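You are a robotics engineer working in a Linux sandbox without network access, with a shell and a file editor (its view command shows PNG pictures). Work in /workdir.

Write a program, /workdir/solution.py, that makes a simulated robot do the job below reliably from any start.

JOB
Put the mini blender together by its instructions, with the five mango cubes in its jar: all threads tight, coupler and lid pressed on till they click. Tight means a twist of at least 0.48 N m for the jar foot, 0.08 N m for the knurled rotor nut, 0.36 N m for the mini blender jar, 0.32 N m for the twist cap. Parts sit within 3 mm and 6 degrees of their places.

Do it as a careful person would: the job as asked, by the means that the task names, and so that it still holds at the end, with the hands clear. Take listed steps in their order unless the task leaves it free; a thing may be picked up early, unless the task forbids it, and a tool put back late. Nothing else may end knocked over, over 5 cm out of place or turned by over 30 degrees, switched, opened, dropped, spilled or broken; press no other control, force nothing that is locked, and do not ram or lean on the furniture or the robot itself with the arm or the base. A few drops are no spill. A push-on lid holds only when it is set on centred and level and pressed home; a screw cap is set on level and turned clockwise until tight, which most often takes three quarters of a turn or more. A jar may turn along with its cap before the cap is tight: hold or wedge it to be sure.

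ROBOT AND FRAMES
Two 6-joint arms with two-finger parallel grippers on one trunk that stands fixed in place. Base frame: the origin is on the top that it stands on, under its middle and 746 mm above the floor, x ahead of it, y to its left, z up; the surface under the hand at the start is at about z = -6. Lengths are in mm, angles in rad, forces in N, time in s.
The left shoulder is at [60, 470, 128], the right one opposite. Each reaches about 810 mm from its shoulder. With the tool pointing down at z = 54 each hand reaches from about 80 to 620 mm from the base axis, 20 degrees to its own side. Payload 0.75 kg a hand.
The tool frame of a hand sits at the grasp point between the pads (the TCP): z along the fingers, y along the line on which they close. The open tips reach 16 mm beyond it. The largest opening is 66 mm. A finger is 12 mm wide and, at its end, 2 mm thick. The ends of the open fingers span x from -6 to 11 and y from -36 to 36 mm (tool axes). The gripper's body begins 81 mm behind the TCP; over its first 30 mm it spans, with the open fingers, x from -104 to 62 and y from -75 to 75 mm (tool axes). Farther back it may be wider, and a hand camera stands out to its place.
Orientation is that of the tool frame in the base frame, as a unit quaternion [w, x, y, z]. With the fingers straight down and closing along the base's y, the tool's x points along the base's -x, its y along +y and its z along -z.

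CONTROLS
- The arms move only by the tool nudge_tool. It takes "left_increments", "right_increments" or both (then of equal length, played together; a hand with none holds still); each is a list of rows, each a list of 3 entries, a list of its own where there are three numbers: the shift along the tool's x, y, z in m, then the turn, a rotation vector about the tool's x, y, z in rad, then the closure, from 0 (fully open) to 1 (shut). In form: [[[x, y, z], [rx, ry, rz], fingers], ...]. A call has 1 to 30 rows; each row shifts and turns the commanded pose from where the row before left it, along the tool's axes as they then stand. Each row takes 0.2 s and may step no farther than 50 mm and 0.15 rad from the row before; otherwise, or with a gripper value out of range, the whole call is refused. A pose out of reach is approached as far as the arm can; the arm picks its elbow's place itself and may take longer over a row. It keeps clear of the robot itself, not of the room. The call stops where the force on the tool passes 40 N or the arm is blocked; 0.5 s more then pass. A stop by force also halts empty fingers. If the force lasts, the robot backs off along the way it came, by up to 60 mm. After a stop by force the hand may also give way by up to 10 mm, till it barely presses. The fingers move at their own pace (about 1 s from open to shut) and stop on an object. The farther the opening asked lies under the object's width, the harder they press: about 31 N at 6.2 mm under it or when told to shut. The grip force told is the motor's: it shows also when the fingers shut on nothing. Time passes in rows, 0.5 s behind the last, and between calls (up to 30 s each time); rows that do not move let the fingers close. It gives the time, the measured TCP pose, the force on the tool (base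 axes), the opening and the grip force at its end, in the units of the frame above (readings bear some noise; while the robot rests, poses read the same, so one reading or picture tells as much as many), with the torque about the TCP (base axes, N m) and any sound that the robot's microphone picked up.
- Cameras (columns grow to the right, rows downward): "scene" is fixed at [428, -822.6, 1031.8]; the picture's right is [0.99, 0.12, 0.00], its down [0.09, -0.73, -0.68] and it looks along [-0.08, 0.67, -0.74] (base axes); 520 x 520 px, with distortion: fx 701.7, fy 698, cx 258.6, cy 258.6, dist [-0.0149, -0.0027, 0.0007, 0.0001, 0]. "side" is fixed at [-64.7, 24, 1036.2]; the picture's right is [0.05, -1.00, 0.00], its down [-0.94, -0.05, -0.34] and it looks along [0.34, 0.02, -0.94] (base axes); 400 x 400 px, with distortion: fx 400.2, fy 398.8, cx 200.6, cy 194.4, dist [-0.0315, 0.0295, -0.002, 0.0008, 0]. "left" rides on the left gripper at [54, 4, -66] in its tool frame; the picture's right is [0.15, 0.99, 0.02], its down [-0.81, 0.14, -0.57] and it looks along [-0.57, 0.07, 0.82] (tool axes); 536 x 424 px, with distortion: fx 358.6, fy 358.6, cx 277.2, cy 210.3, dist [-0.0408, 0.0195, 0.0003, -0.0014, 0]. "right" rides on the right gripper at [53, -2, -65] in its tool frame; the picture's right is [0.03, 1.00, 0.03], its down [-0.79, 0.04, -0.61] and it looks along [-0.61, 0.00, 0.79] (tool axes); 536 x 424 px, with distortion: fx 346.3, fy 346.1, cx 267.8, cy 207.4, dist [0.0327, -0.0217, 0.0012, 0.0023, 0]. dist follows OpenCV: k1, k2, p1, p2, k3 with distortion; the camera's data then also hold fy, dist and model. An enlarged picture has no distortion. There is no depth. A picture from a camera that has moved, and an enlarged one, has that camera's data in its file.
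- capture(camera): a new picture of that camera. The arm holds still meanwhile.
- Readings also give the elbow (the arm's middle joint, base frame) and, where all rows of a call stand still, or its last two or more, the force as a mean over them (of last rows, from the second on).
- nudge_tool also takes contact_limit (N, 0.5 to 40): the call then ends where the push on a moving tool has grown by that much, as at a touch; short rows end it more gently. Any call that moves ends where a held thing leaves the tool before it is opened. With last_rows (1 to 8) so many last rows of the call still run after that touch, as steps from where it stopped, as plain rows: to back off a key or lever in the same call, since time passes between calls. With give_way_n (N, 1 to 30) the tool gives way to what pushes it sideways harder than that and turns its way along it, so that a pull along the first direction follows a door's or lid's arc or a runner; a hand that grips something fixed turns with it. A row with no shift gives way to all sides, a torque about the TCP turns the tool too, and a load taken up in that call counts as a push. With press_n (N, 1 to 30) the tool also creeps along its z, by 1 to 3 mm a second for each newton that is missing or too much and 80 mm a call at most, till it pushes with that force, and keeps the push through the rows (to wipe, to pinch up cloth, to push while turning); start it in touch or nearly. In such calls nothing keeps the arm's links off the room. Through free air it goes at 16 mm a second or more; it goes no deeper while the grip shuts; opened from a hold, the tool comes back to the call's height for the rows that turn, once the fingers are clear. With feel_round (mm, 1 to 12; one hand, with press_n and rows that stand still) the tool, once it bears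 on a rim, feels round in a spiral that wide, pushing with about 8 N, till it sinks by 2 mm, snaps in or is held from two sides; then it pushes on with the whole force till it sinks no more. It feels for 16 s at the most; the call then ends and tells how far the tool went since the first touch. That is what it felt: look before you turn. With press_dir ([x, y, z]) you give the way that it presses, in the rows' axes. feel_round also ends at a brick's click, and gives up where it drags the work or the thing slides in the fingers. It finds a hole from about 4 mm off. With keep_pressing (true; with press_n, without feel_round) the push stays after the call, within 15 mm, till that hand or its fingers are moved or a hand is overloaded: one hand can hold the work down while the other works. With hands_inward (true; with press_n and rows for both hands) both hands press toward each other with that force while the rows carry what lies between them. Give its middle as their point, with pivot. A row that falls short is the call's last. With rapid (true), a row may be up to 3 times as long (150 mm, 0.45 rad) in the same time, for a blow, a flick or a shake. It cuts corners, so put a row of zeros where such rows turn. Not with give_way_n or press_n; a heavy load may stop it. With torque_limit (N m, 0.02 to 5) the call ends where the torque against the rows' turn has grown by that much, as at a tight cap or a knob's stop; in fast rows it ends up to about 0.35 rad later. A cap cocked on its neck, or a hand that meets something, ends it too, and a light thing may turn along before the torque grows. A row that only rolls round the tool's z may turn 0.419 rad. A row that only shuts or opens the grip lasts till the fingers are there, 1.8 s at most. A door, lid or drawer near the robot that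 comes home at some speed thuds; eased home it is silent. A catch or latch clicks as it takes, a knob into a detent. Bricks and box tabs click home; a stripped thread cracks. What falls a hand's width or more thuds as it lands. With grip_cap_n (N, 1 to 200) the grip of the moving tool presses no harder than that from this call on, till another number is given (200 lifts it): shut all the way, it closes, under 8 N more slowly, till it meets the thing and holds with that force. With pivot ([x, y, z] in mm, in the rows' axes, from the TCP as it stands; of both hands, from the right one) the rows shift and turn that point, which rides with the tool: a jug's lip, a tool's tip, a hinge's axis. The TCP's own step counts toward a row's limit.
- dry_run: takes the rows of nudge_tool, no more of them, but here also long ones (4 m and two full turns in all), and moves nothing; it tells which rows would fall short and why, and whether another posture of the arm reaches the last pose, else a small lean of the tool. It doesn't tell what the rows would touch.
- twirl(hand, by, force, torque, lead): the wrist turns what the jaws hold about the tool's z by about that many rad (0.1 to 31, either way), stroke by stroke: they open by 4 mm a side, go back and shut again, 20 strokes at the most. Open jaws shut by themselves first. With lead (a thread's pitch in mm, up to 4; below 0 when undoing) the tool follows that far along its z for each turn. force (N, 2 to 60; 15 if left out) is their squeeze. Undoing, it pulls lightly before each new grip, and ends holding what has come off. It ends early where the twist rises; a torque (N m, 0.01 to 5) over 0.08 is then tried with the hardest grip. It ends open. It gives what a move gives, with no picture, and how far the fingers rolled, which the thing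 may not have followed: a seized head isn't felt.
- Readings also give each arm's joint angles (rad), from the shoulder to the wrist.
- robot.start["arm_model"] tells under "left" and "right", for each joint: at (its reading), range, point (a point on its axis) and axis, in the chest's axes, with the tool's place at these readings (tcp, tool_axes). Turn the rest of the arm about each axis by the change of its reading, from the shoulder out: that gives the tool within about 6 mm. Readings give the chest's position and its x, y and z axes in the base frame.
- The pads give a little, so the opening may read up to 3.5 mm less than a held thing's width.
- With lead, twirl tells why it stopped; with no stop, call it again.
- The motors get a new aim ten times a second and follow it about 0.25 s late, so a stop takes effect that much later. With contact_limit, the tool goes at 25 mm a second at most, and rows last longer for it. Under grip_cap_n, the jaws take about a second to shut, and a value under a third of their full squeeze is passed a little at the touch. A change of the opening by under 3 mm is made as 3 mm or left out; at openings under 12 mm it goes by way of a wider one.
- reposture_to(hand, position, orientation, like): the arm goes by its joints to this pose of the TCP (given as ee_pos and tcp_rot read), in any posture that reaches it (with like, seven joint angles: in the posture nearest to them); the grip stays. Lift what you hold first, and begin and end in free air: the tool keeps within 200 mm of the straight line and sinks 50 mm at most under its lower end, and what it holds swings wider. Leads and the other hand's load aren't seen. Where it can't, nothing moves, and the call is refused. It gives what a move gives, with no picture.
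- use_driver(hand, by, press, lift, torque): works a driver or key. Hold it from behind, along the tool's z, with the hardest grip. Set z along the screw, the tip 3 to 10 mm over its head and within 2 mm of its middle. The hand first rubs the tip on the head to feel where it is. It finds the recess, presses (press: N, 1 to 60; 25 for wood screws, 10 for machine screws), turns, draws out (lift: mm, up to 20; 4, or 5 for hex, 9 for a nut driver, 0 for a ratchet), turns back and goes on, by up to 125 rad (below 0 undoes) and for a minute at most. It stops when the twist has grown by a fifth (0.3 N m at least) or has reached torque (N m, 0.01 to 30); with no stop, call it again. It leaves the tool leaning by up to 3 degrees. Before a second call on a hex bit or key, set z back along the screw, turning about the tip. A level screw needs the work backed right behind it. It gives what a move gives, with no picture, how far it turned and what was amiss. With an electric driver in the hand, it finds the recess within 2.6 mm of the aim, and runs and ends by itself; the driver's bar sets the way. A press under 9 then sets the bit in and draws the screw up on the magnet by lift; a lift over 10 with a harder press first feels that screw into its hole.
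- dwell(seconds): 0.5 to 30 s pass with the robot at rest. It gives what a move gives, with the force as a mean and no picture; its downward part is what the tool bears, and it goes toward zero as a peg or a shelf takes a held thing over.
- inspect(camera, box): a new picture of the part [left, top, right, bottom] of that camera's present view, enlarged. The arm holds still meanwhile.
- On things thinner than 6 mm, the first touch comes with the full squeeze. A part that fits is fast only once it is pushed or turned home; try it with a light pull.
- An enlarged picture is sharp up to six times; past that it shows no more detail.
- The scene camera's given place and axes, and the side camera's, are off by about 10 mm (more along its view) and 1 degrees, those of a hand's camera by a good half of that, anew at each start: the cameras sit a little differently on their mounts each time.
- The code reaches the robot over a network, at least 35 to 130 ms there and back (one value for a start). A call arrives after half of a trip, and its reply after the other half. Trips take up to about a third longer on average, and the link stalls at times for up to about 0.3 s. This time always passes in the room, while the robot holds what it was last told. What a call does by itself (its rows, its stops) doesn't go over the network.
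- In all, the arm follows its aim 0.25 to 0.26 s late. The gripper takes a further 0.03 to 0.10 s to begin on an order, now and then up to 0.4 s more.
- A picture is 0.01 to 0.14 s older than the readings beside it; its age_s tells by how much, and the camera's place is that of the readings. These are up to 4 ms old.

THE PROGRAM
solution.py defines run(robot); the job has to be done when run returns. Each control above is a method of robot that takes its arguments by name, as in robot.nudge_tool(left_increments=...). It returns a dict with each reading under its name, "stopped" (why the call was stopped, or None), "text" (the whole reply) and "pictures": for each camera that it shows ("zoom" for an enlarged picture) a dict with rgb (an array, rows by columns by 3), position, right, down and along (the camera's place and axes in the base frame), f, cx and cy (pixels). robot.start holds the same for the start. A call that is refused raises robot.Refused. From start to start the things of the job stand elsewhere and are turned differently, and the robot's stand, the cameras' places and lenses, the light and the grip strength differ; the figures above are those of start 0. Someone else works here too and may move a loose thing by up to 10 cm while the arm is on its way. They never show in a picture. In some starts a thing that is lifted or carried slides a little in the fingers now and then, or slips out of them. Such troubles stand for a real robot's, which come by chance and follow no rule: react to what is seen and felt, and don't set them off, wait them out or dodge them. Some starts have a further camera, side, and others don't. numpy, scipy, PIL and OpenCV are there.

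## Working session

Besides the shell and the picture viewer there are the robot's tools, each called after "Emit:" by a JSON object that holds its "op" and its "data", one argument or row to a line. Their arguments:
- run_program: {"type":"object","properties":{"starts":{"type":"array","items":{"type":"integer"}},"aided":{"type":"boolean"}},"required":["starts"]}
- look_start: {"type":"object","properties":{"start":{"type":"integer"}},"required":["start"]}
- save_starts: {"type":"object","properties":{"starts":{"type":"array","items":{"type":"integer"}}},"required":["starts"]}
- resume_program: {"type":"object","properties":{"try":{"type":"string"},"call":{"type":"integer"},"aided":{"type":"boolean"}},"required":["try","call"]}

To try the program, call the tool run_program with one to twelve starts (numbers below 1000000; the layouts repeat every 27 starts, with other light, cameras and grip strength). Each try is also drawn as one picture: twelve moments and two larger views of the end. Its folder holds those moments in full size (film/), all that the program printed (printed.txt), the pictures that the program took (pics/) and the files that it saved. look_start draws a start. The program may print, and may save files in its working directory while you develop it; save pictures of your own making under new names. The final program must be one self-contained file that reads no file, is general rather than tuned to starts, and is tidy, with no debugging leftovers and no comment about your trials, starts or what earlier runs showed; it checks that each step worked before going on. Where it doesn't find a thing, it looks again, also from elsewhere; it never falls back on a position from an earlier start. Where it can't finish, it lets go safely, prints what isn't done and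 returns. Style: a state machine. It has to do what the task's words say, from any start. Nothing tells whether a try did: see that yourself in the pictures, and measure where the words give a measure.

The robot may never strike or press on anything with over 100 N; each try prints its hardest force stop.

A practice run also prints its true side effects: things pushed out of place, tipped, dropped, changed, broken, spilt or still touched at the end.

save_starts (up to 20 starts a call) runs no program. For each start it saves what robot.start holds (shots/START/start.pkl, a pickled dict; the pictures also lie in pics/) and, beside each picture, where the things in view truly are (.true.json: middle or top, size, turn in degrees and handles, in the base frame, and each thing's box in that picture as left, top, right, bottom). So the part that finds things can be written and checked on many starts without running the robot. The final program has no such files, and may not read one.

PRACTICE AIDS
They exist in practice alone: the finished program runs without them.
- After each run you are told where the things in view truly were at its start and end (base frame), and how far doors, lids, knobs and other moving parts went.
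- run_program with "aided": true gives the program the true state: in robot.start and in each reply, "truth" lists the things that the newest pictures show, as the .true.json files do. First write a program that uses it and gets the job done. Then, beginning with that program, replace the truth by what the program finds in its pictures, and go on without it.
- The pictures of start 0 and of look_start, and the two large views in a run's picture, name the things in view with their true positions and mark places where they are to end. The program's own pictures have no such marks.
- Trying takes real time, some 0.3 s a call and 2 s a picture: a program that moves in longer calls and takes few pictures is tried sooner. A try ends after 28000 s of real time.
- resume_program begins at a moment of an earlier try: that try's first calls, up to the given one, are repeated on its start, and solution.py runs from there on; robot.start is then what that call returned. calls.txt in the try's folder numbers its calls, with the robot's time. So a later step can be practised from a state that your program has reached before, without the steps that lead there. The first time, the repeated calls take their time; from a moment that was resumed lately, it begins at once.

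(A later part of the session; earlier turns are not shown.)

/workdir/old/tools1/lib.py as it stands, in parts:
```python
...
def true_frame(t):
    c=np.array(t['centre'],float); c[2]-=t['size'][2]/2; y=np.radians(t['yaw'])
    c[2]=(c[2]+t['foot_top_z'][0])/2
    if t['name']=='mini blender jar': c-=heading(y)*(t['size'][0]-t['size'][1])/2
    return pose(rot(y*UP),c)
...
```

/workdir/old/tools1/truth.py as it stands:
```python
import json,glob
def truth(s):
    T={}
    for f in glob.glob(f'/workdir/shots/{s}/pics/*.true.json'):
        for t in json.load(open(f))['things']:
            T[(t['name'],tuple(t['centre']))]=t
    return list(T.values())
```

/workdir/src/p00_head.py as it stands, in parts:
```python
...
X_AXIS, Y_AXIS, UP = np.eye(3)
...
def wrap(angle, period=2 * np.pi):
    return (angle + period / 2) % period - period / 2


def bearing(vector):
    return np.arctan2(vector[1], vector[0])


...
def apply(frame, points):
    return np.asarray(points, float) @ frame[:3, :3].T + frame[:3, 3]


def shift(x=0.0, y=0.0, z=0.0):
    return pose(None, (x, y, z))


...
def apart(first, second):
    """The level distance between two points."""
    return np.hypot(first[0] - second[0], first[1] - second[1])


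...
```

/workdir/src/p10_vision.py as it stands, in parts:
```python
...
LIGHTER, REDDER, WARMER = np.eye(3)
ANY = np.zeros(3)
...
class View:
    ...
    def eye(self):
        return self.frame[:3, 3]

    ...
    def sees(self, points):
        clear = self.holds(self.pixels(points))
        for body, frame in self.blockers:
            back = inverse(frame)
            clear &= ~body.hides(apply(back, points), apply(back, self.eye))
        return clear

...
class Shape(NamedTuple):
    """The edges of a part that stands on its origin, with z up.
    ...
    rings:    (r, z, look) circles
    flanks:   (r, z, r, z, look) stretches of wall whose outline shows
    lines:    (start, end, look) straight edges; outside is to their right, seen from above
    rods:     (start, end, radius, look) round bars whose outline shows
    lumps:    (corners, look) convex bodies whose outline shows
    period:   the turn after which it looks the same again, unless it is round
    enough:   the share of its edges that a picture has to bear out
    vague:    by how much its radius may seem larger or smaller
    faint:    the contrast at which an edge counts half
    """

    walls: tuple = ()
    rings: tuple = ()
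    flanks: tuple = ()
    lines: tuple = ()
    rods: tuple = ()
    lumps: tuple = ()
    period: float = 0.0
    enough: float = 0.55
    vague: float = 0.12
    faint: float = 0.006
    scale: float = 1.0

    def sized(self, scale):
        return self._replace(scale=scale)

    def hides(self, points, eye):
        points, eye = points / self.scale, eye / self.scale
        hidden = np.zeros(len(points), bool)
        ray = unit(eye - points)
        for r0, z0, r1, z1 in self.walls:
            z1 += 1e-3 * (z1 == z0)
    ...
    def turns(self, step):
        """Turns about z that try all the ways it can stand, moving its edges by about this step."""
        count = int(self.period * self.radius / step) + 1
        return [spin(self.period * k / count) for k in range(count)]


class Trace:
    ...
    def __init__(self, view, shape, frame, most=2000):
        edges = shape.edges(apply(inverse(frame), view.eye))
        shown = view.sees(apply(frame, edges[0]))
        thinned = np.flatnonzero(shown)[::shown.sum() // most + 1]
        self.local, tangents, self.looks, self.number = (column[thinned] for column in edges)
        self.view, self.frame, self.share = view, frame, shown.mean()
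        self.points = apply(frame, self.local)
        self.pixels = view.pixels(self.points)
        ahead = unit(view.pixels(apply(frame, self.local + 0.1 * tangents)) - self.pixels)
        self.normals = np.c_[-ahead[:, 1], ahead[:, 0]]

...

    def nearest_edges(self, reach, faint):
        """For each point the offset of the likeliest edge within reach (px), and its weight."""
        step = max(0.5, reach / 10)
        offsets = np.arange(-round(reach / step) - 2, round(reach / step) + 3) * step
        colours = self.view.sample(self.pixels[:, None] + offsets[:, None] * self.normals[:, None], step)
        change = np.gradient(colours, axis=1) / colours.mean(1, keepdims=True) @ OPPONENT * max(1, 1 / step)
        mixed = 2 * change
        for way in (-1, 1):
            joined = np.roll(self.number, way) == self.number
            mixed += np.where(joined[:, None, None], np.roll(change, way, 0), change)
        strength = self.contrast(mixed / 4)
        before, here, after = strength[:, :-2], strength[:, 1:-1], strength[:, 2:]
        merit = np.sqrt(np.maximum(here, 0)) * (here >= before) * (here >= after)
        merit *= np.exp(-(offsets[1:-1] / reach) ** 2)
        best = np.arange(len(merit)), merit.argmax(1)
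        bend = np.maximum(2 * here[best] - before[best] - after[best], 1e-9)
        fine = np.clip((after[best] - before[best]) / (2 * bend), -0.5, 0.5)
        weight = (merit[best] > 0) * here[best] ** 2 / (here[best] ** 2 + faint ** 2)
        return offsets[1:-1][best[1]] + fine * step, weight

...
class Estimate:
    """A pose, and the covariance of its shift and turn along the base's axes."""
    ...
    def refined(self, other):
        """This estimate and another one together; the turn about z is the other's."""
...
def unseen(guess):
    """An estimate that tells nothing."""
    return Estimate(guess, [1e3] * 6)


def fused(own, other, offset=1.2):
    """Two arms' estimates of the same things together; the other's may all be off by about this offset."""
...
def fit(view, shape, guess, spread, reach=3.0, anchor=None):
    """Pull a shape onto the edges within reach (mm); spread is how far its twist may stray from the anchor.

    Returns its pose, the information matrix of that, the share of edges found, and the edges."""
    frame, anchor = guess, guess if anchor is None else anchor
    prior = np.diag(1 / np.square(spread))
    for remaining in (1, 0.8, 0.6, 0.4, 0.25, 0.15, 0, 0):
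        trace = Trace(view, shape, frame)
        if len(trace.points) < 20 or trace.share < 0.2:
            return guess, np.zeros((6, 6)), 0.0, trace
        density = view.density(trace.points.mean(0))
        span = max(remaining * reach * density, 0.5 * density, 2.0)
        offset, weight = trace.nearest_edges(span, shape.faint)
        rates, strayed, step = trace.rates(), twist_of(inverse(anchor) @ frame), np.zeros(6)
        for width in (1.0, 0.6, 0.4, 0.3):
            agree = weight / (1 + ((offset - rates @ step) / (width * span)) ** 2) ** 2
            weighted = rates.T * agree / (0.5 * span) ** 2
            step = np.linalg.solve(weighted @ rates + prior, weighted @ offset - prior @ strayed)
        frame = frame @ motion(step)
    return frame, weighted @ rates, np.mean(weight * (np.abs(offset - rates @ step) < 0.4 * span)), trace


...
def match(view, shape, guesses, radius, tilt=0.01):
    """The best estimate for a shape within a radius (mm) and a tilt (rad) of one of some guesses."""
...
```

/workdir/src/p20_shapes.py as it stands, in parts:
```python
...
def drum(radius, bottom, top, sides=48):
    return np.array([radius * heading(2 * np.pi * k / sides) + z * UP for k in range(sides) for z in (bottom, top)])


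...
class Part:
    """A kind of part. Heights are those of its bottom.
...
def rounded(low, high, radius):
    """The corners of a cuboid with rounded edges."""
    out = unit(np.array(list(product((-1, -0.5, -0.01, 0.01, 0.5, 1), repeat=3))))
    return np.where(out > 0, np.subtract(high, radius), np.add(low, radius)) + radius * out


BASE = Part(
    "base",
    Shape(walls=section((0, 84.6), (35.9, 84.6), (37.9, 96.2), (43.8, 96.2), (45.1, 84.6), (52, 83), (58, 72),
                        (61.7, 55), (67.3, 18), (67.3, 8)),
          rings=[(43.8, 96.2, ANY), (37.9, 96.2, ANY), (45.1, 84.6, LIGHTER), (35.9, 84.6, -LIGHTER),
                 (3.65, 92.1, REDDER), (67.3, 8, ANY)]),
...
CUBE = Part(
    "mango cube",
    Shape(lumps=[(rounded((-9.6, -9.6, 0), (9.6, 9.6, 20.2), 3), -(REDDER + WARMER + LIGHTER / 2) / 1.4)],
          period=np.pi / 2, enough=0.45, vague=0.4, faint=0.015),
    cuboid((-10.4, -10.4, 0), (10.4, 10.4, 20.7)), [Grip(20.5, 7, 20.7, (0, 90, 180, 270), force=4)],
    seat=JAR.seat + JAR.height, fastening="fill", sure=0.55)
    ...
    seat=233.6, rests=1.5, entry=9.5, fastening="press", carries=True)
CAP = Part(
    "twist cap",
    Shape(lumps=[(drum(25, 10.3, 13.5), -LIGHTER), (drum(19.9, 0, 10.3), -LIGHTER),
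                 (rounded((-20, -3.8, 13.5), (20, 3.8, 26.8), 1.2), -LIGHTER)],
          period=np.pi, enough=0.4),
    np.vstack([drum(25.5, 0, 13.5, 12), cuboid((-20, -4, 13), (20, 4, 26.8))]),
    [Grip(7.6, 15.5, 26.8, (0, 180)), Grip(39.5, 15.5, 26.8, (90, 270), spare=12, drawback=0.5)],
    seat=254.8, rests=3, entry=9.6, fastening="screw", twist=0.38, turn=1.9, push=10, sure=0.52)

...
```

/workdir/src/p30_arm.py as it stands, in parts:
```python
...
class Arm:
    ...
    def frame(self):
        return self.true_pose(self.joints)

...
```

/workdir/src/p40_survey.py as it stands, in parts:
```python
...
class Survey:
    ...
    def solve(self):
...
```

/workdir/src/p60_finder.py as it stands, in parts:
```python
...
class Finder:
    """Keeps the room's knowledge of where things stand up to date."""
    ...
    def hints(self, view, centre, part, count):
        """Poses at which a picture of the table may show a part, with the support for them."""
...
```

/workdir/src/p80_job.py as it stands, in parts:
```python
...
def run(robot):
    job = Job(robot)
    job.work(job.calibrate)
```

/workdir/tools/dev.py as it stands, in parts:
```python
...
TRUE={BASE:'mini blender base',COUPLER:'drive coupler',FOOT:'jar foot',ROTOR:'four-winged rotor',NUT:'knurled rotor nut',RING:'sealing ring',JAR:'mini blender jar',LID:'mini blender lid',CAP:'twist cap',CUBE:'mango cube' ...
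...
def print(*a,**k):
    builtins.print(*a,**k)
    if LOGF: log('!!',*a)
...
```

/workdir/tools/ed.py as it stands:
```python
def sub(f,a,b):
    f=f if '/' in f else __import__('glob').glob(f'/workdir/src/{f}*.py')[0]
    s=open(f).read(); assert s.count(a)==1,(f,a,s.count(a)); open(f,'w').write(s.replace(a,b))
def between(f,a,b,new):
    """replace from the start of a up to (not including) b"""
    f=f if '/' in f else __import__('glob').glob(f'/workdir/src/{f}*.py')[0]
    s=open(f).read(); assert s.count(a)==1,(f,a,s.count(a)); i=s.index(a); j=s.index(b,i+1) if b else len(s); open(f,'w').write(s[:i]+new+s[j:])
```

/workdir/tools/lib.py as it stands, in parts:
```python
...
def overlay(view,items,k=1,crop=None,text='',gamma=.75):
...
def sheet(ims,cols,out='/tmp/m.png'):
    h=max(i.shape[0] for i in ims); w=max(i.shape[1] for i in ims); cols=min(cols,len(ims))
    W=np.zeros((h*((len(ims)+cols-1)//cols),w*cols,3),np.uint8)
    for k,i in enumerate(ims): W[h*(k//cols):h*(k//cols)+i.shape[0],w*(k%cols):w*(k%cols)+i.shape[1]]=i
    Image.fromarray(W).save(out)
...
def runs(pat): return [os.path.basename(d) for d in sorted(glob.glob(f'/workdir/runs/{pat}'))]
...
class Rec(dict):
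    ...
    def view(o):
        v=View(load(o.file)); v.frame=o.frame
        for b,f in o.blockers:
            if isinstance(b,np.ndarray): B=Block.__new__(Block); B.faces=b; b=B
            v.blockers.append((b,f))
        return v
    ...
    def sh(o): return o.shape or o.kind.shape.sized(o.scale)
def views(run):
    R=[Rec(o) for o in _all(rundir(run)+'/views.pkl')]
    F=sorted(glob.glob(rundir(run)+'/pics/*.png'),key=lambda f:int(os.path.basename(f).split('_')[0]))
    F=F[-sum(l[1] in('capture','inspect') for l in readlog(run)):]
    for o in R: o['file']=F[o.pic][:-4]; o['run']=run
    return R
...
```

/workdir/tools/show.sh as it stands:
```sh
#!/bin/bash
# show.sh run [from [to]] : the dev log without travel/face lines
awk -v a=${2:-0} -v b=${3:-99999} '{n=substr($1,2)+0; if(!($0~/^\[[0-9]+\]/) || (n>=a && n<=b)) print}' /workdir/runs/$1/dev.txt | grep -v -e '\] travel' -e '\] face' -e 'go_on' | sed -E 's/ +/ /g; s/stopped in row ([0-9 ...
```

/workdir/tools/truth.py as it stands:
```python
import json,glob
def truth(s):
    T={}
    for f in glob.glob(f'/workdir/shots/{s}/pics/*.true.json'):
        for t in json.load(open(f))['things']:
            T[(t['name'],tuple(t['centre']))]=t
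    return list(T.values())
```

View /tmp/m.png

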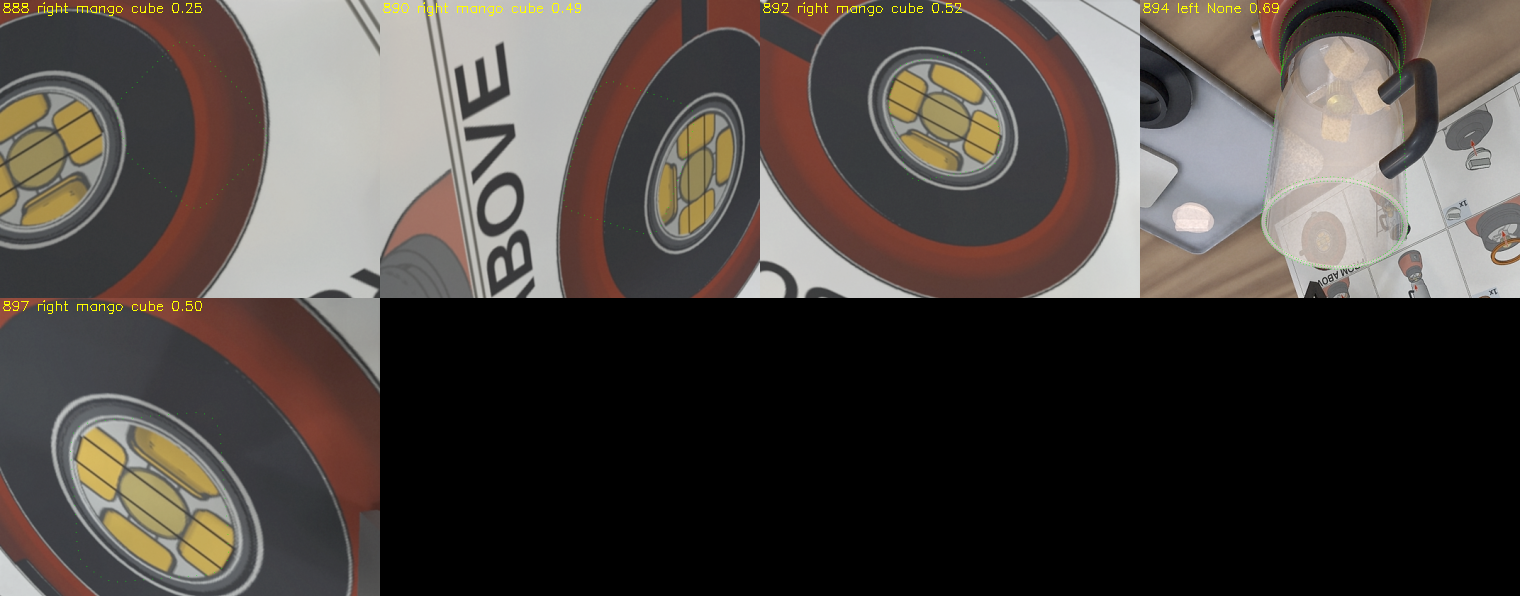

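```bash
cd /workdir && cat > /tmp/e4.py <<'E'
exec(open('/workdir/tools/lib.py').read())
import collections
D=collections.defaultdict(list); H=collections.defaultdict(list); A=collections.defaultdict(list)
for r in runs('05[12]*'):
    V=views(r)
    for i,o in enumerate(V):
        if isinstance(o.kind,Part):
            T=o.cubes if o.kind is CUBE else [o.truth[TRUE[o.kind]]] if TRUE[o.kind] in o.truth else []
            if not T: continue
            d=min(apart(true_frame(t)[:3,3],o.found.place) for t in T)
            key=(o.kind.name,'locate' if o.args[0]==14 else 'take' if o.args[0]==7 else 'hint' if o.args==(8,.01,True) else None)
            if key[1]: D[key+(d<8,)].append(round(float(o.found.support),2))
            p=V[i-1]
            if key[1]=='locate' and p.kind is o.kind and p.args[0]==14 and min(p.found.support,o.found.support)>o.sh.enough:
                b=o.found.place-p.found.place; A[o.kind.name,d<8].append(round(float(b@np.linalg.solve((o.found.doubt+p.found.doubt)[:3,:3]+np.eye(3),b)),1))
for k in sorted(D): print(k,len(D[k]),sorted(D[k])[:9] if k[2] else sorted(D[k])[-6:])
for k in sorted(A): print('agree',k,sorted(A[k])[-6:] if k[1] else sorted(A[k]))
E
python3 /tmp/e4.py
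```

```text
('coupler', 'hint', np.False_) 5 [0.53, 0.55, 0.56, 0.58, 0.95]
('coupler', 'hint', np.True_) 26 [0.88, 0.89, 0.89, 0.9, 0.9, 0.91, 0.91, 0.92, 0.92]
('coupler', 'locate', np.False_) 11 [0.41, 0.51, 0.53, 0.56, 0.96, 0.98]
('coupler', 'locate', np.True_) 56 [0.89, 0.91, 0.91, 0.92, 0.92, 0.92, 0.92, 0.92, 0.93]
('coupler', 'take', np.False_) 4 [0.36, 0.39, 0.57, 0.93]
('coupler', 'take', np.True_) 25 [0.88, 0.91, 0.91, 0.91, 0.91, 0.92, 0.92, 0.93, 0.93]
('jar', 'hint', np.False_) 3 [0.41, 0.42, 0.71]
('jar', 'hint', np.True_) 23 [0.6, 0.61, 0.62, 0.65, 0.65, 0.65, 0.65, 0.67, 0.67]
('jar', 'locate', np.False_) 6 [0.36, 0.36, 0.38, 0.39, 0.68, 0.72]
('jar', 'locate', np.True_) 58 [0.51, 0.57, 0.6, 0.62, 0.63, 0.66, 0.66, 0.66, 0.66]
('jar', 'take', np.False_) 6 [0.37, 0.37, 0.43, 0.45, 0.54, 0.66]
('jar', 'take', np.True_) 62 [0.41, 0.43, 0.5, 0.51, 0.51, 0.51, 0.51, 0.53, 0.54]
('jar foot', 'hint', np.False_) 1 [0.75]
('jar foot', 'hint', np.True_) 25 [0.71, 0.71, 0.71, 0.71, 0.72, 0.73, 0.73, 0.73, 0.73]
('jar foot', 'locate', np.False_) 2 [0.83, 0.83]
('jar foot', 'locate', np.True_) 50 [0.71, 0.74, 0.74, 0.76, 0.76, 0.77, 0.78, 0.78, 0.79]
('jar foot', 'take', np.False_) 1 [0.85]
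('jar foot', 'take', np.True_) 37 [0.77, 0.78, 0.79, 0.79, 0.81, 0.83, 0.84, 0.84, 0.85]
('lid', 'hint', np.False_) 10 [0.43, 0.43, 0.44, 0.44, 0.45, 0.85]
('lid', 'hint', np.True_) 25 [0.8, 0.81, 0.82, 0.82, 0.85, 0.85, 0.85, 0.85, 0.85]
('lid', 'locate', np.False_) 12 [0.36, 0.37, 0.38, 0.39, 0.83, 0.85]
('lid', 'locate', np.True_) 65 [0.38, 0.42, 0.78, 0.79, 0.79, 0.79, 0.8, 0.8, 0.81]
('lid', 'take', np.False_) 3 [0.83, 0.85, 0.88]
('lid', 'take', np.True_) 42 [0.8, 0.81, 0.82, 0.83, 0.84, 0.84, 0.84, 0.84, 0.84]
('mango cube', 'hint', np.False_) 115 [0.82, 0.84, 0.84, 0.86, 0.9, 0.95]
('mango cube', 'hint', np.True_) 109 [0.55, 0.62, 0.62, 0.63, 0.64, 0.64, 0.64, 0.65, 0.65]
('mango cube', 'locate', np.False_) 43 [0.81, 0.83, 0.83, 0.84, 0.86, 0.87]
('mango cube', 'locate', np.True_) 187 [0.57, 0.67, 0.67, 0.67, 0.67, 0.68, 0.68, 0.69, 0.69]
('mango cube', 'take', np.False_) 18 [0.77, 0.8, 0.8, 0.8, 0.82, 0.85]
('mango cube', 'take', np.True_) 93 [0.01, 0.02, 0.64, 0.64, 0.68, 0.69, 0.7, 0.7, 0.71]
('rotor', 'hint', np.False_) 44 [0.54, 0.54, 0.54, 0.56, 0.61, 0.88]
('rotor', 'hint', np.True_) 26 [0.84, 0.86, 0.87, 0.88, 0.89, 0.89, 0.9, 0.9, 0.91]
('rotor', 'locate', np.False_) 11 [0.36, 0.36, 0.37, 0.37, 0.79, 0.95]
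('rotor', 'locate', np.True_) 50 [0.8, 0.81, 0.81, 0.82, 0.82, 0.83, 0.83, 0.85, 0.86]
('rotor', 'take', np.False_) 4 [0.17, 0.42, 0.43, 0.92]
('rotor', 'take', np.True_) 22 [0.85, 0.85, 0.86, 0.86, 0.87, 0.87, 0.87, 0.88, 0.89]
('rotor nut', 'hint', np.False_) 47 [0.55, 0.57, 0.6, 0.63, 0.83, 0.86]
('rotor nut', 'hint', np.True_) 22 [0.75, 0.75, 0.76, 0.79, 0.81, 0.83, 0.84, 0.84, 0.84]
('rotor nut', 'locate', np.False_) 3 [0.85, 0.88, 0.93]
('rotor nut', 'locate', np.True_) 49 [0.81, 0.81, 0.83, 0.83, 0.83, 0.83, 0.84, 0.84, 0.84]
('rotor nut', 'take', np.False_) 14 [0.85, 0.86, 0.87, 0.87, 0.88, 0.9]
('rotor nut', 'take', np.True_) 205 [0.71, 0.71, 0.72, 0.73, 0.73, 0.73, 0.74, 0.75, 0.75]
('sealing ring', 'hint', np.False_) 1 [0.78]
('sealing ring', 'hint', np.True_) 23 [0.67, 0.72, 0.73, 0.74, 0.77, 0.77, 0.77, 0.78, 0.78]
('sealing ring', 'locate', np.False_) 2 [0.73, 0.8]
('sealing ring', 'locate', np.True_) 44 [0.68, 0.68, 0.7, 0.73, 0.74, 0.74, 0.74, 0.75, 0.75]
('sealing ring', 'take', np.False_) 1 [0.8]
('sealing ring', 'take', np.True_) 22 [0.64, 0.67, 0.68, 0.69, 0.7, 0.7, 0.7, 0.71, 0.71]
('twist cap', 'hint', np.False_) 182 [0.51, 0.52, 0.55, 0.58, 0.59, 0.63]
('twist cap', 'hint', np.True_) 29 [0.32, 0.35, 0.36, 0.38, 0.38, 0.38, 0.44, 0.46, 0.47]
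('twist cap', 'locate', np.False_) 3 [0.49, 0.5, 0.8]
('twist cap', 'locate', np.True_) 33 [0.43, 0.45, 0.45, 0.46, 0.47, 0.51, 0.51, 0.52, 0.52]
('twist cap', 'take', np.False_) 3 [0.53, 0.54, 0.87]
('twist cap', 'take', np.True_) 20 [0.38, 0.49, 0.56, 0.57, 0.58, 0.59, 0.62, 0.66, 0.67]
agree ('coupler', np.False_) [0.1]
agree ('coupler', np.True_) [0.2, 0.2, 0.2, 0.2, 0.4, 0.5]
agree ('jar', np.False_) [0.1, 83.5, 124.4]
agree ('jar', np.True_) [0.5, 0.7, 0.7, 0.9, 1.3, 12.1]
agree ('jar foot', np.False_) [0.2]
agree ('jar foot', np.True_) [0.5, 0.6, 0.6, 0.6, 0.7, 0.8]
agree ('lid', np.False_) [0.1]
agree ('lid', np.True_) [0.3, 0.4, 0.4, 0.5, 0.7, 0.8]
agree ('mango cube', np.False_) [0.2, 0.9, 0.9, 1.0, 1.6, 6.2, 18.1, 18.3, 18.5, 18.7, 18.8, 19.3, 22.1, 34.3, 40.0, 50.1]
agree ('mango cube', np.True_) [1.8, 2.0, 2.0, 2.9, 9.9, 10.7]
agree ('rotor', np.False_) [0.5]
agree ('rotor', np.True_) [0.6, 0.7, 0.9, 1.0, 1.2, 1.7]
agree ('rotor nut', np.False_) [0.2]
agree ('rotor nut', np.True_) [0.3, 0.3, 0.4, 0.4, 0.7, 1.5]
agree ('sealing ring', np.False_) [0.2]
agree ('sealing ring', np.True_) [0.5, 0.6, 0.7, 0.7, 0.8, 1.2]
agree ('twist cap', np.False_) [0.3, 2.2]
agree ('twist cap', np.True_) [0.7, 3.4, 3.9, 4.2, 4.3, 8.0]
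```

```bash
cd /workdir && for s in 1 5 8; do n=$(grep "!!.*pick: stopped" runs/052_start$s/dev.txt | head -1| sed -E 's/\[([0-9]+)\].*/\1/'); echo "--- $s"; tools/show.sh 052_start$s $((n-3)) $((n+24)) | cut -c1-235 | head -16; done
```

```text
--- 1
[698] gripped 52.0 52.4 [0.8 -0.3 -0.3] [1.4 -0.8 -0.2]
[699] >> nudge_tool stopped in row 5 (right hand): the held thing left the tool 
[699] !! lid, pick: stopped in row 5 (right hand): the held thing left the tool
[699] == lid:recover sim 1291s
[704] == lid:find sim 1300s
[707] hint lid 0.86 0.86 at [296.9 -131.8 -0.6] off [-2.1 -3.8 0.4]
[711] located lid at [296.2 -130.9 0] off [-2.8 -2.9 1]
[711] == lid:pick sim 1316s
[711] plan lid right lean 0.6 merit -0.5
[713] seat at [316.7 89.1 -2.4] off [-1.3 -0.9 2.4] 0.57
[716] take lid at [296.4 -128.4 0.6] off [-2.6 -0.4 1.6] 0.89
[721] gripped 52.0 52.4 [-2.2 -0.2 -0.5] [-2.5 -0.6 -0.3]
[722] == lid:place sim 1341s
--- 5
[185] gripped 3.8 4.4 [-0.7 -0.3 -1.4] [-0.3 -0.5 -0.2]
[186] >> nudge_tool stopped in row 5 (left hand): the held thing left the tool 
[186] !! jar foot, pick: stopped in row 5 (left hand): the held thing left the tool
[186] == jar foot:recover sim 349s
[191] == jar foot:find sim 358s
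[194] hint jar foot 0.73 0.73 at [427.2 299.4 2.3] off [-0.8 0.4 4.1]
[198] located jar foot at [427.4 298.9 2.5] off [-0.6 -0.1 4.2]
[198] == jar foot:pick sim 371s
[198] plan jar foot left lean 0.0 merit 0.36
[200] seat at [351.8 67.7 -3.3] off [-1.2 0.7 3] 0.85
[202] take jar foot at [427.6 298.7 2.2] off [-0.4 -0.3 4] 0.89
[208] gripped 3.5 4.4 [-0.4 -0.4 0.2] [0.1 -0.2 1.4]
[209] == jar foot:place sim 386s
[210] >> nudge_tool stopped in row 1 (left hand): the held thing left the tool 
[210] !! jar foot, place: stopped in row 1 (left hand): the held thing left the tool
[210] == jar foot:recover sim 388s
--- 8
[822] gripped 52.7 52.7 [0.6 0 0.5] [0.5 -0.3 -0.1]
[823] >> nudge_tool stopped in row 5 (right hand): the held thing left the tool 
[823] !! lid, pick: stopped in row 5 (right hand): the held thing left the tool
[823] == lid:recover sim 1507s
[828] == lid:find sim 1516s
[831] hint lid 0.88 0.81 at [139.1 -180.6 1.8] off [-2.9 -0.6 1]
[835] located lid at [138.9 -180.8 1.9] off [-3.1 -0.8 1.2]
[835] == lid:pick sim 1528s
[835] plan lid right lean 0.0 merit 0.31
[837] seat at [276.2 -51.4 -2.4] off [-2.8 -3.4 0.6] 0.59
[839] take lid at [138.6 -180.7 1.6] off [-3.4 -0.7 0.8] 0.89
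[843] gripped 52.7 52.7 [0.6 0.4 0.4] [0.4 0.2 0.1]
[844] == lid:place sim 1543s
```

```bash
cd /workdir && cat > /tmp/e5.py <<'E'
exec(open('/workdir/tools/lib.py').read())
L=[]
for r in runs('05[12]*'):
    V=views(r)
    for i,o in enumerate(V):
        if o.kind is CAP and o.args[0] in(7,8,14) and o.args[1]<.05 and TRUE[CAP] in o.truth:
            T=true_frame(o.truth[TRUE[CAP]])
            if T[2,3]<100: L.append((o.found.support,apart(T[:3,3],o.guess[:3,3])<12,apart(T[:3,3],o.found.place),o))
L.sort(key=lambda x:x[0]); ims=[]
for s,t,d,o in [x for x in L if x[1]][:18]+[x for x in L if not x[1]][-6:]:
    ims.append(overlay(o.view,[(o.sh,o.found.frame)],k=2,crop=260,text=f'{o.run[1:3]}_{o.run[9:]} {o.n} {o.args[0]} {s:.2f} {t} {d:.0f}',gamma=1))
sheet(ims,6)
E
python3 /tmp/e5.py
```

```text
(no output)
```

View /tmp/m.png

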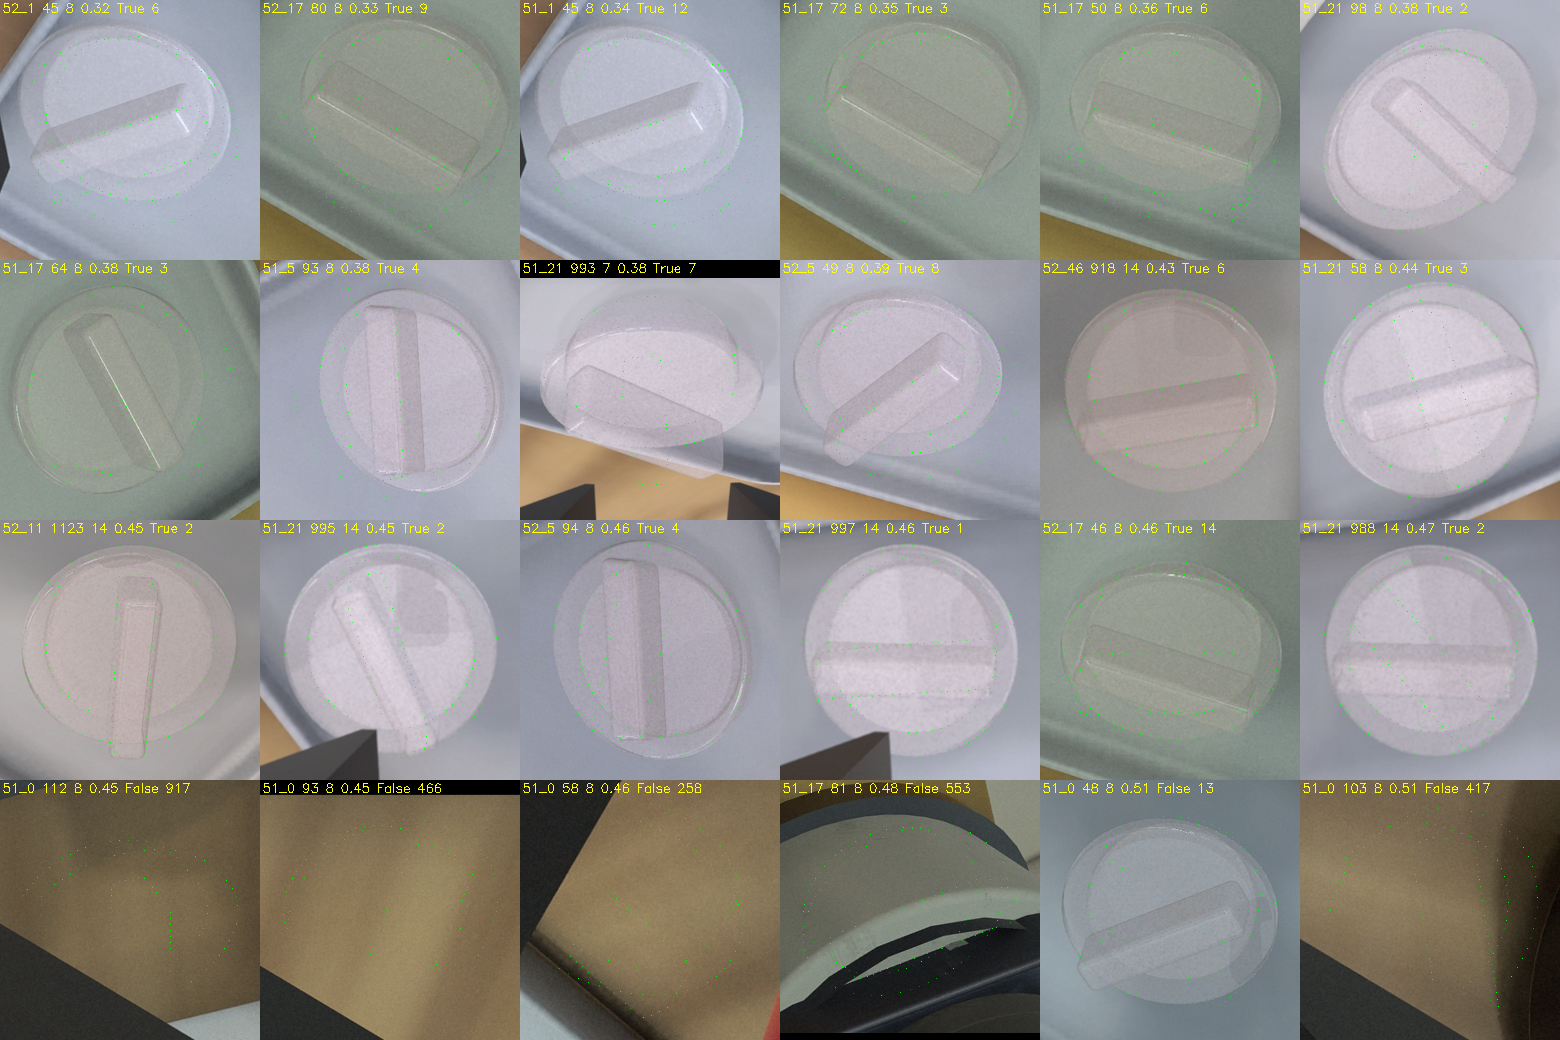

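```bash
cd /workdir && python3 - <<'E'
exec(open('/workdir/tools/ed.py').read())
sub('p10','''    def nearest_edges(self, reach, faint):''','''    def nearest_edges(self, reach, faint, blur):''')
sub('p10','''        step = max(0.5, reach / 10)
''','''        step = max(blur, reach / 10)
''')
sub('p10','''trace.nearest_edges(span, shape.faint)''','''trace.nearest_edges(span, shape.faint, shape.blur)''')
sub('p10','''span = max(remaining * reach * density, 0.5 * density, 2.0)''','''span = max(remaining * reach * density, 0.5 * density, 4 * shape.blur)''')
sub('p10','''    faint: float = 0.006
''','''    faint: float = 0.006
    blur: float = 0.5
''')
sub('p10','''counts half
''','''counts half
    blur:     over how many pixels the picture's grain is evened out
''')
sub('p10','view, frame, shown.mean()','view, frame, shown.sum() / max(len(shown), 1)')
E
python3 - <<'E'
# keep old pickles loadable: scale must stay at its old index
exec(open('/workdir/tools/ed.py').read())
sub('p10','''    blur: float = 0.5
    scale: float = 1.0
''','''    scale: float = 1.0
    blur: float = 0.5
''')
E
cat > /tmp/e6.py <<'E'
exec(open('/workdir/tools/lib.py').read())
from multiprocessing import Pool
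cv2.setNumThreads(1)
L=[]
for r in runs('05[12]*'):
    V=views(r)
    for i,o in enumerate(V):
        if o.kind is CAP and o.args[0] in(7,8,14) and o.args[1]<.05:
            t=V[min(i+1,len(V)-1)].truth.get(TRUE[CAP])
            if t and t['centre'][2]<100:
                T=true_frame(t); d=apart(T[:3,3],o.guess[:3,3])
                if d<10 or d>40: L.append((d<10,T,o))
L=sorted([x for x in L if x[0]],key=lambda x:x[2].found.support)[:36]+sorted([x for x in L if not x[0]],key=lambda x:-x[2].found.support)[:24]
def cap(a,b,c,faint,blur):
    return CAP.shape._replace(lumps=[(l[0],k) for l,k in zip(CAP.shape.lumps,(a,b,c))],faint=faint,blur=blur)
P1=-(LIGHTER+REDDER)/1.4; P2=-(LIGHTER/2+REDDER); P3=-REDDER
S=eval(sys.argv[1])
def one(i):
    t,T,o=L[i]; v=o.view; out=[]
    for s in S:
        s=s.sized(o.scale); G=[o.guess@k for k in s.turns(max(3,o.args[0]/4))] if o.args[2] else [o.guess]
        f=match(v,s,G,*o.args[:2]); p=Estimate(T,[9,9,3,.002,.002,1]).refined(f)
        out.append((f.support,apart(p.place,T[:3,3]),abs(wrap(bearing(f.frame[:,0])-bearing(T[:,0]),np.pi))))
    return out
with Pool(2) as p: R=np.array(p.map(one,range(len(L))))
t=np.array([x[0] for x in L])
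for k in range(len(S)): print(k,'true',np.sort(R[t,k,0])[:12],'med',np.median(R[t,k,0]).round(2),'false',np.sort(R[~t,k,0])[-6:],'bad',np.sum(R[t,k,1]>7),np.sum(R[t,k,2]>.15))
E
export OMP_NUM_THREADS=1 OPENBLAS_NUM_THREADS=1; time python3 /tmp/e6.py "[cap(-LIGHTER,-LIGHTER,-LIGHTER,.006,.5),cap(-LIGHTER,-LIGHTER,-LIGHTER,.006,1.4),cap(P1,P1,ANY,.006,1.4),cap(P2,P2,ANY,.006,1.4),cap(P2,P2,P2,.006,1.4),cap(P3,P3,P3,.004,1.4),cap(ANY,ANY,ANY,.008,1.4)]"
```

```text
0 true [0.32 0.33 0.34 0.35 0.37 0.37 0.38 0.38 0.38 0.39 0.43 0.43] med 0.47 false [0.43 0.43 0.43 0.44 0.46 0.49] bad 9 14
1 true [0.34 0.35 0.36 0.36 0.37 0.38 0.38 0.38 0.38 0.46 0.49 0.5 ] med 0.54 false [0.37 0.37 0.38 0.43 0.43 0.45] bad 7 10
2 true [0.38 0.55 0.57 0.57 0.6  0.6  0.61 0.62 0.62 0.62 0.63 0.63] med 0.65 false [0.34 0.36 0.36 0.37 0.38 0.43] bad 5 1
3 true [0.31 0.55 0.59 0.6  0.6  0.61 0.61 0.61 0.62 0.62 0.62 0.63] med 0.65 false [0.32 0.32 0.32 0.37 0.38 0.41] bad 3 1
4 true [0.28 0.33 0.42 0.43 0.44 0.45 0.46 0.46 0.47 0.48 0.5  0.51] med 0.54 false [0.29 0.29 0.3  0.3  0.3  0.37] bad 8 7
5 true [0.23 0.36 0.37 0.38 0.39 0.4  0.41 0.42 0.42 0.43 0.44 0.46] med 0.49 false [0.22 0.23 0.25 0.27 0.29 0.3 ] bad 3 1
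6 true [0.38 0.59 0.6  0.61 0.61 0.63 0.63 0.64 0.64 0.64 0.65 0.65] med 0.68 false [0.43 0.43 0.44 0.44 0.45 0.48] bad 4 1
real	2m34.830s
user	4m47.974s
sys	0m6.267s
```

```bash
cd /workdir && export OMP_NUM_THREADS=1 OPENBLAS_NUM_THREADS=1; python3 /tmp/e6.py "[cap(ANY,ANY,ANY,.011,1.4),cap(ANY,ANY,ANY,.008,2),cap(ANY,ANY,ANY,.011,1),cap(ANY,P1,ANY,.008,1.4)]"
cat > /tmp/e7.py <<'E'
exec(open('/workdir/tools/lib.py').read())
from multiprocessing import Pool
cv2.setNumThreads(1)
def cap(a,b,c,faint,blur):
    return CAP.shape._replace(lumps=[(l[0],k) for l,k in zip(CAP.shape.lumps,(a,b,c))],faint=faint,blur=blur)
P1=-(LIGHTER+REDDER)/1.4; P2=-(LIGHTER/2+REDDER)
S=[cap(-LIGHTER,-LIGHTER,-LIGHTER,.006,.5),cap(P1,P1,ANY,.006,1.4),cap(ANY,ANY,ANY,.009,1.4)]
S2=[cap(-LIGHTER,-LIGHTER,-LIGHTER,.006,.5),cap(P1,P1,ANY,.006,.5),cap(P2,P2,ANY,.006,.5),cap(ANY,ANY,ANY,.006,.5)]
S2+=[S2[2]._replace(lumps=S2[2].lumps[:2],period=0)]
Q=[];C=[]
for r in runs('05[12]*'):
    V=views(r); Q+=[V[i:i+4] for i in range(len(V)-3) if V[i].part is CAP and [o.kind for o in V[i:i+4]]==[CAP,None,CAP,None] and V[i+3].n==V[i].n+3]
    if r[:3]=='052':
      for i,o in enumerate(V):
        if o.kind=='scan' and o.n<140 and TRUE[CAP] in o.truth:
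            T=true_frame(o.truth[TRUE[CAP]])
            if o.view.sees(apply(T,CAP.shape.points)).all(): C.append((o,T))
def one(i):
    q=Q[i]; o=q[3]; out=[]
    T=(true_frame(o.truth[TRUE[CAP]])-true_frame(o.truth[TRUE[BASE]]))[:3,3]-CAP.seat*o.scale*UP
    for s in S:
        f=[match(x.view,s.sized(o.scale),[x.guess],*x.args[:2]) for x in (q[0],q[2])]
        ok=lambda e,g: e if e.support>.42 else unseen(g)
        p,st=fused([Estimate(q[0].guess,[2,2,2,.05,.05,.1]).refined(ok(f[0],q[0].guess)),Estimate(q[1].guess,[4,4,1,.006,.006,.1]).refined(ok(q[1].found,q[1].guess))],[ok(f[1],q[0].guess),ok(q[3].found,q[1].guess)])
        e=p.place-st.place-T; out.append((f[0].support,f[1].support,np.hypot(*e[:2]),abs(e[2])))
    return out
def two(i):
    o,T=C[i]; F=Finder(types.SimpleNamespace(scale=o.scale)); v=o.view; out=[]
    for s in S2:
        CAP.landmark=s; H=[(a*CAP.sure,apart(f[:3,3],T[:3,3])) for a,_,f in F.hints(v,o.centre,CAP,3)]
        out.append((max([a for a,d in H if d<9],default=0),max([a for a,d in H if d>25],default=0)))
    return out
with Pool(2) as p: R=np.array(p.map(one,range(len(Q)))); H=np.array(p.map(two,range(len(C))))
for k in range(len(S)): print(k,'own',np.sort(R[:,k,0])[:5],'other',np.sort(R[:,k,1])[:5],'err',np.sort(R[:,k,2])[-5:],np.sort(R[:,k,3])[-4:],'med',np.median(R[:,k],0),len(R))
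for k in range(len(S2)): print(k,'found',np.sum(H[:,k,0]>0),'of',len(H),np.median(H[:,k,0]).round(2),'false',np.sum(H[:,k,1]>0),H[:,k,1].max().round(2))
E
python3 /tmp/e7.py
```

```text
0 true [0.29 0.49 0.5  0.5  0.51 0.53 0.53 0.53 0.53 0.54 0.55 0.56] med 0.6 false [0.35 0.39 0.39 0.39 0.4  0.41] bad 3 1
1 true [0.42 0.63 0.64 0.64 0.64 0.64 0.66 0.66 0.68 0.68 0.68 0.7 ] med 0.73 false [0.42 0.42 0.43 0.44 0.44 0.46] bad 4 1
2 true [0.27 0.43 0.46 0.47 0.48 0.49 0.49 0.49 0.5  0.5  0.5  0.5 ] med 0.52 false [0.34 0.35 0.36 0.37 0.37 0.39] bad 3 1
3 true [0.34 0.51 0.56 0.57 0.57 0.58 0.59 0.59 0.59 0.6  0.61 0.61] med 0.64 false [0.37 0.38 0.39 0.39 0.41 0.41] bad 4 1
0 own [0.51 0.52 0.54 0.55 0.56] other [0.4  0.46 0.49 0.49 0.49] err [3.17 3.65 3.69 3.88 5.74] [2.08 2.18 2.88 3.66] med [0.7  0.68 0.52 0.43] 85
1 own [0.52 0.54 0.55 0.56 0.57] other [0.45 0.5  0.51 0.51 0.52] err [1.56 2.12 2.16 3.57 4.69] [1.27 1.45 1.51 1.51] med [0.69 0.67 0.38 0.43] 85
2 own [0.58 0.58 0.58 0.6  0.6 ] other [0.56 0.59 0.59 0.62 0.63] err [1.53 1.83 1.84 1.89 1.93] [1.22 1.38 1.45 1.57] med [0.71 0.75 0.43 0.35] 85
0 found 21 of 30 0.49 false 25 0.47
1 found 25 of 30 0.66 false 24 0.54
2 found 24 of 30 0.64 false 19 0.49
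3 found 22 of 30 0.65 false 29 0.59
4 found 26 of 30 0.67 false 12 0.51
```

```bash
cd /workdir && python3 - <<'E'
exec(open('/workdir/tools/ed.py').read())
between('p20','CAP = Part(','    np.vstack([drum(25.5','''CAP_DISCS = [drum(25, 10.3, 13.5), drum(19.9, 0, 10.3)]
CAP = Part(
    "twist cap",
    Shape(lumps=[(lump, ANY) for lump in CAP_DISCS + [rounded((-20, -3.8, 13.5), (20, 3.8, 26.8), 1.2)]],
          period=np.pi, enough=0.48, faint=0.009, blur=1.7),
''')
sub('p20','push=10, sure=0.52)','''push=10, sure=0.55,
    landmark=Shape(lumps=[(disc, -REDDER - LIGHTER / 2) for disc in CAP_DISCS]))''')
E
cat > /tmp/e8.py <<'E'
exec(open('/workdir/tools/lib.py').read())
from multiprocessing import Pool
cv2.setNumThreads(1)
P=eval(sys.argv[1]); S=[P.shape._replace(faint=f,blur=b) for f,b in eval(sys.argv[2])]
Q=[]
for r in runs('052*'):
    V=views(r); Q+=[V[i:i+4] for i in range(len(V)-3) if V[i].part is P and [o.kind for o in V[i:i+4]]==[P,None,P,None] and V[i+3].n==V[i].n+3][:5]
def one(i):
    q=Q[i]; o=q[3]; out=[]
    T=(true_frame(o.truth[TRUE[P]])-true_frame(o.truth[TRUE[BASE]]))[:3,3]-P.seat*o.scale*UP
    for s in S:
        f=[match(x.view,s.sized(o.scale),[x.guess],*x.args[:2]) for x in (q[0],q[2])]
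        w=[match(x.view,s.sized(o.scale),[shift(17,13,0)@x.guess],*x.args[:2]) for x in (q[0],q[2])]
        ok=lambda e,g: e if e.support>P.shape.enough else unseen(g)
        p,st=fused([Estimate(q[0].guess,[3,3,3,.05,.05,.1]).refined(ok(f[0],q[0].guess)),Estimate(q[1].guess,[4,4,1,.006,.006,.1]).refined(ok(q[1].found,q[1].guess))],[ok(f[1],q[0].guess),ok(q[3].found,q[1].guess)])
        e=apply(p.frame,P.height/2*UP)-P.height/2*UP-st.place-T; out.append((f[0].support,f[1].support,np.hypot(*e[:2]),abs(e[2]),w[0].support,w[1].support))
    return out
with Pool(2) as p: R=np.array(p.map(one,range(len(Q))))
for k in range(len(S)): print(k,'own',np.sort(R[:,k,0])[:3],np.sort(R[:,k,4])[-3:],'other',np.sort(R[:,k,1])[:3],np.sort(R[:,k,5])[-3:],'err',np.sort(R[:,k,2])[-4:],np.sort(R[:,k,3])[-3:],'med',np.median(R[:,k],0),len(R))
E
export OMP_NUM_THREADS=1 OPENBLAS_NUM_THREADS=1; python3 /tmp/e8.py JAR "[(.006,.5),(.009,.75),(.009,1)]"; python3 /tmp/e8.py LID "[(.006,.5),(.009,1)]"
```

```text
0 own [0.41 0.51 0.63] [0.45 0.45 0.47] other [0.38 0.41 0.46] [0.51 0.57 0.62] err [1.12 1.15 1.26 2.97] [3.85 3.87 7.23] med [0.77 0.61 0.55 0.22 0.37 0.32] 54
1 own [0.46 0.56 0.67] [0.44 0.45 0.51] other [0.39 0.49 0.5 ] [0.53 0.72 0.79] err [1.11 1.14 2.26 2.66] [3.83 4.33 7.35] med [0.81 0.67 0.53 0.22 0.39 0.32] 54
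2 own [0.44 0.57 0.67] [0.45 0.45 0.48] other [0.44 0.51 0.52] [0.65 0.69 0.9 ] err [1.16 1.5  1.78 3.88] [3.8  4.29 5.57] med [0.8  0.64 0.55 0.25 0.38 0.3 ] 54
0 own [0.85 0.86 0.86] [0.59 0.6  0.6 ] other [0.79 0.83 0.84] [0.62 0.62 0.65] err [1.78 2.03 2.23 2.35] [1.53 1.61 1.89] med [0.95 0.89 0.81 0.58 0.51 0.5 ] 43
1 own [0.81 0.83 0.83] [0.55 0.56 0.57] other [0.77 0.77 0.8 ] [0.47 0.48 0.49] err [1.81 2.02 2.26 2.37] [1.51 1.6  1.89] med [0.91 0.85 0.8  0.59 0.41 0.36] 43
```

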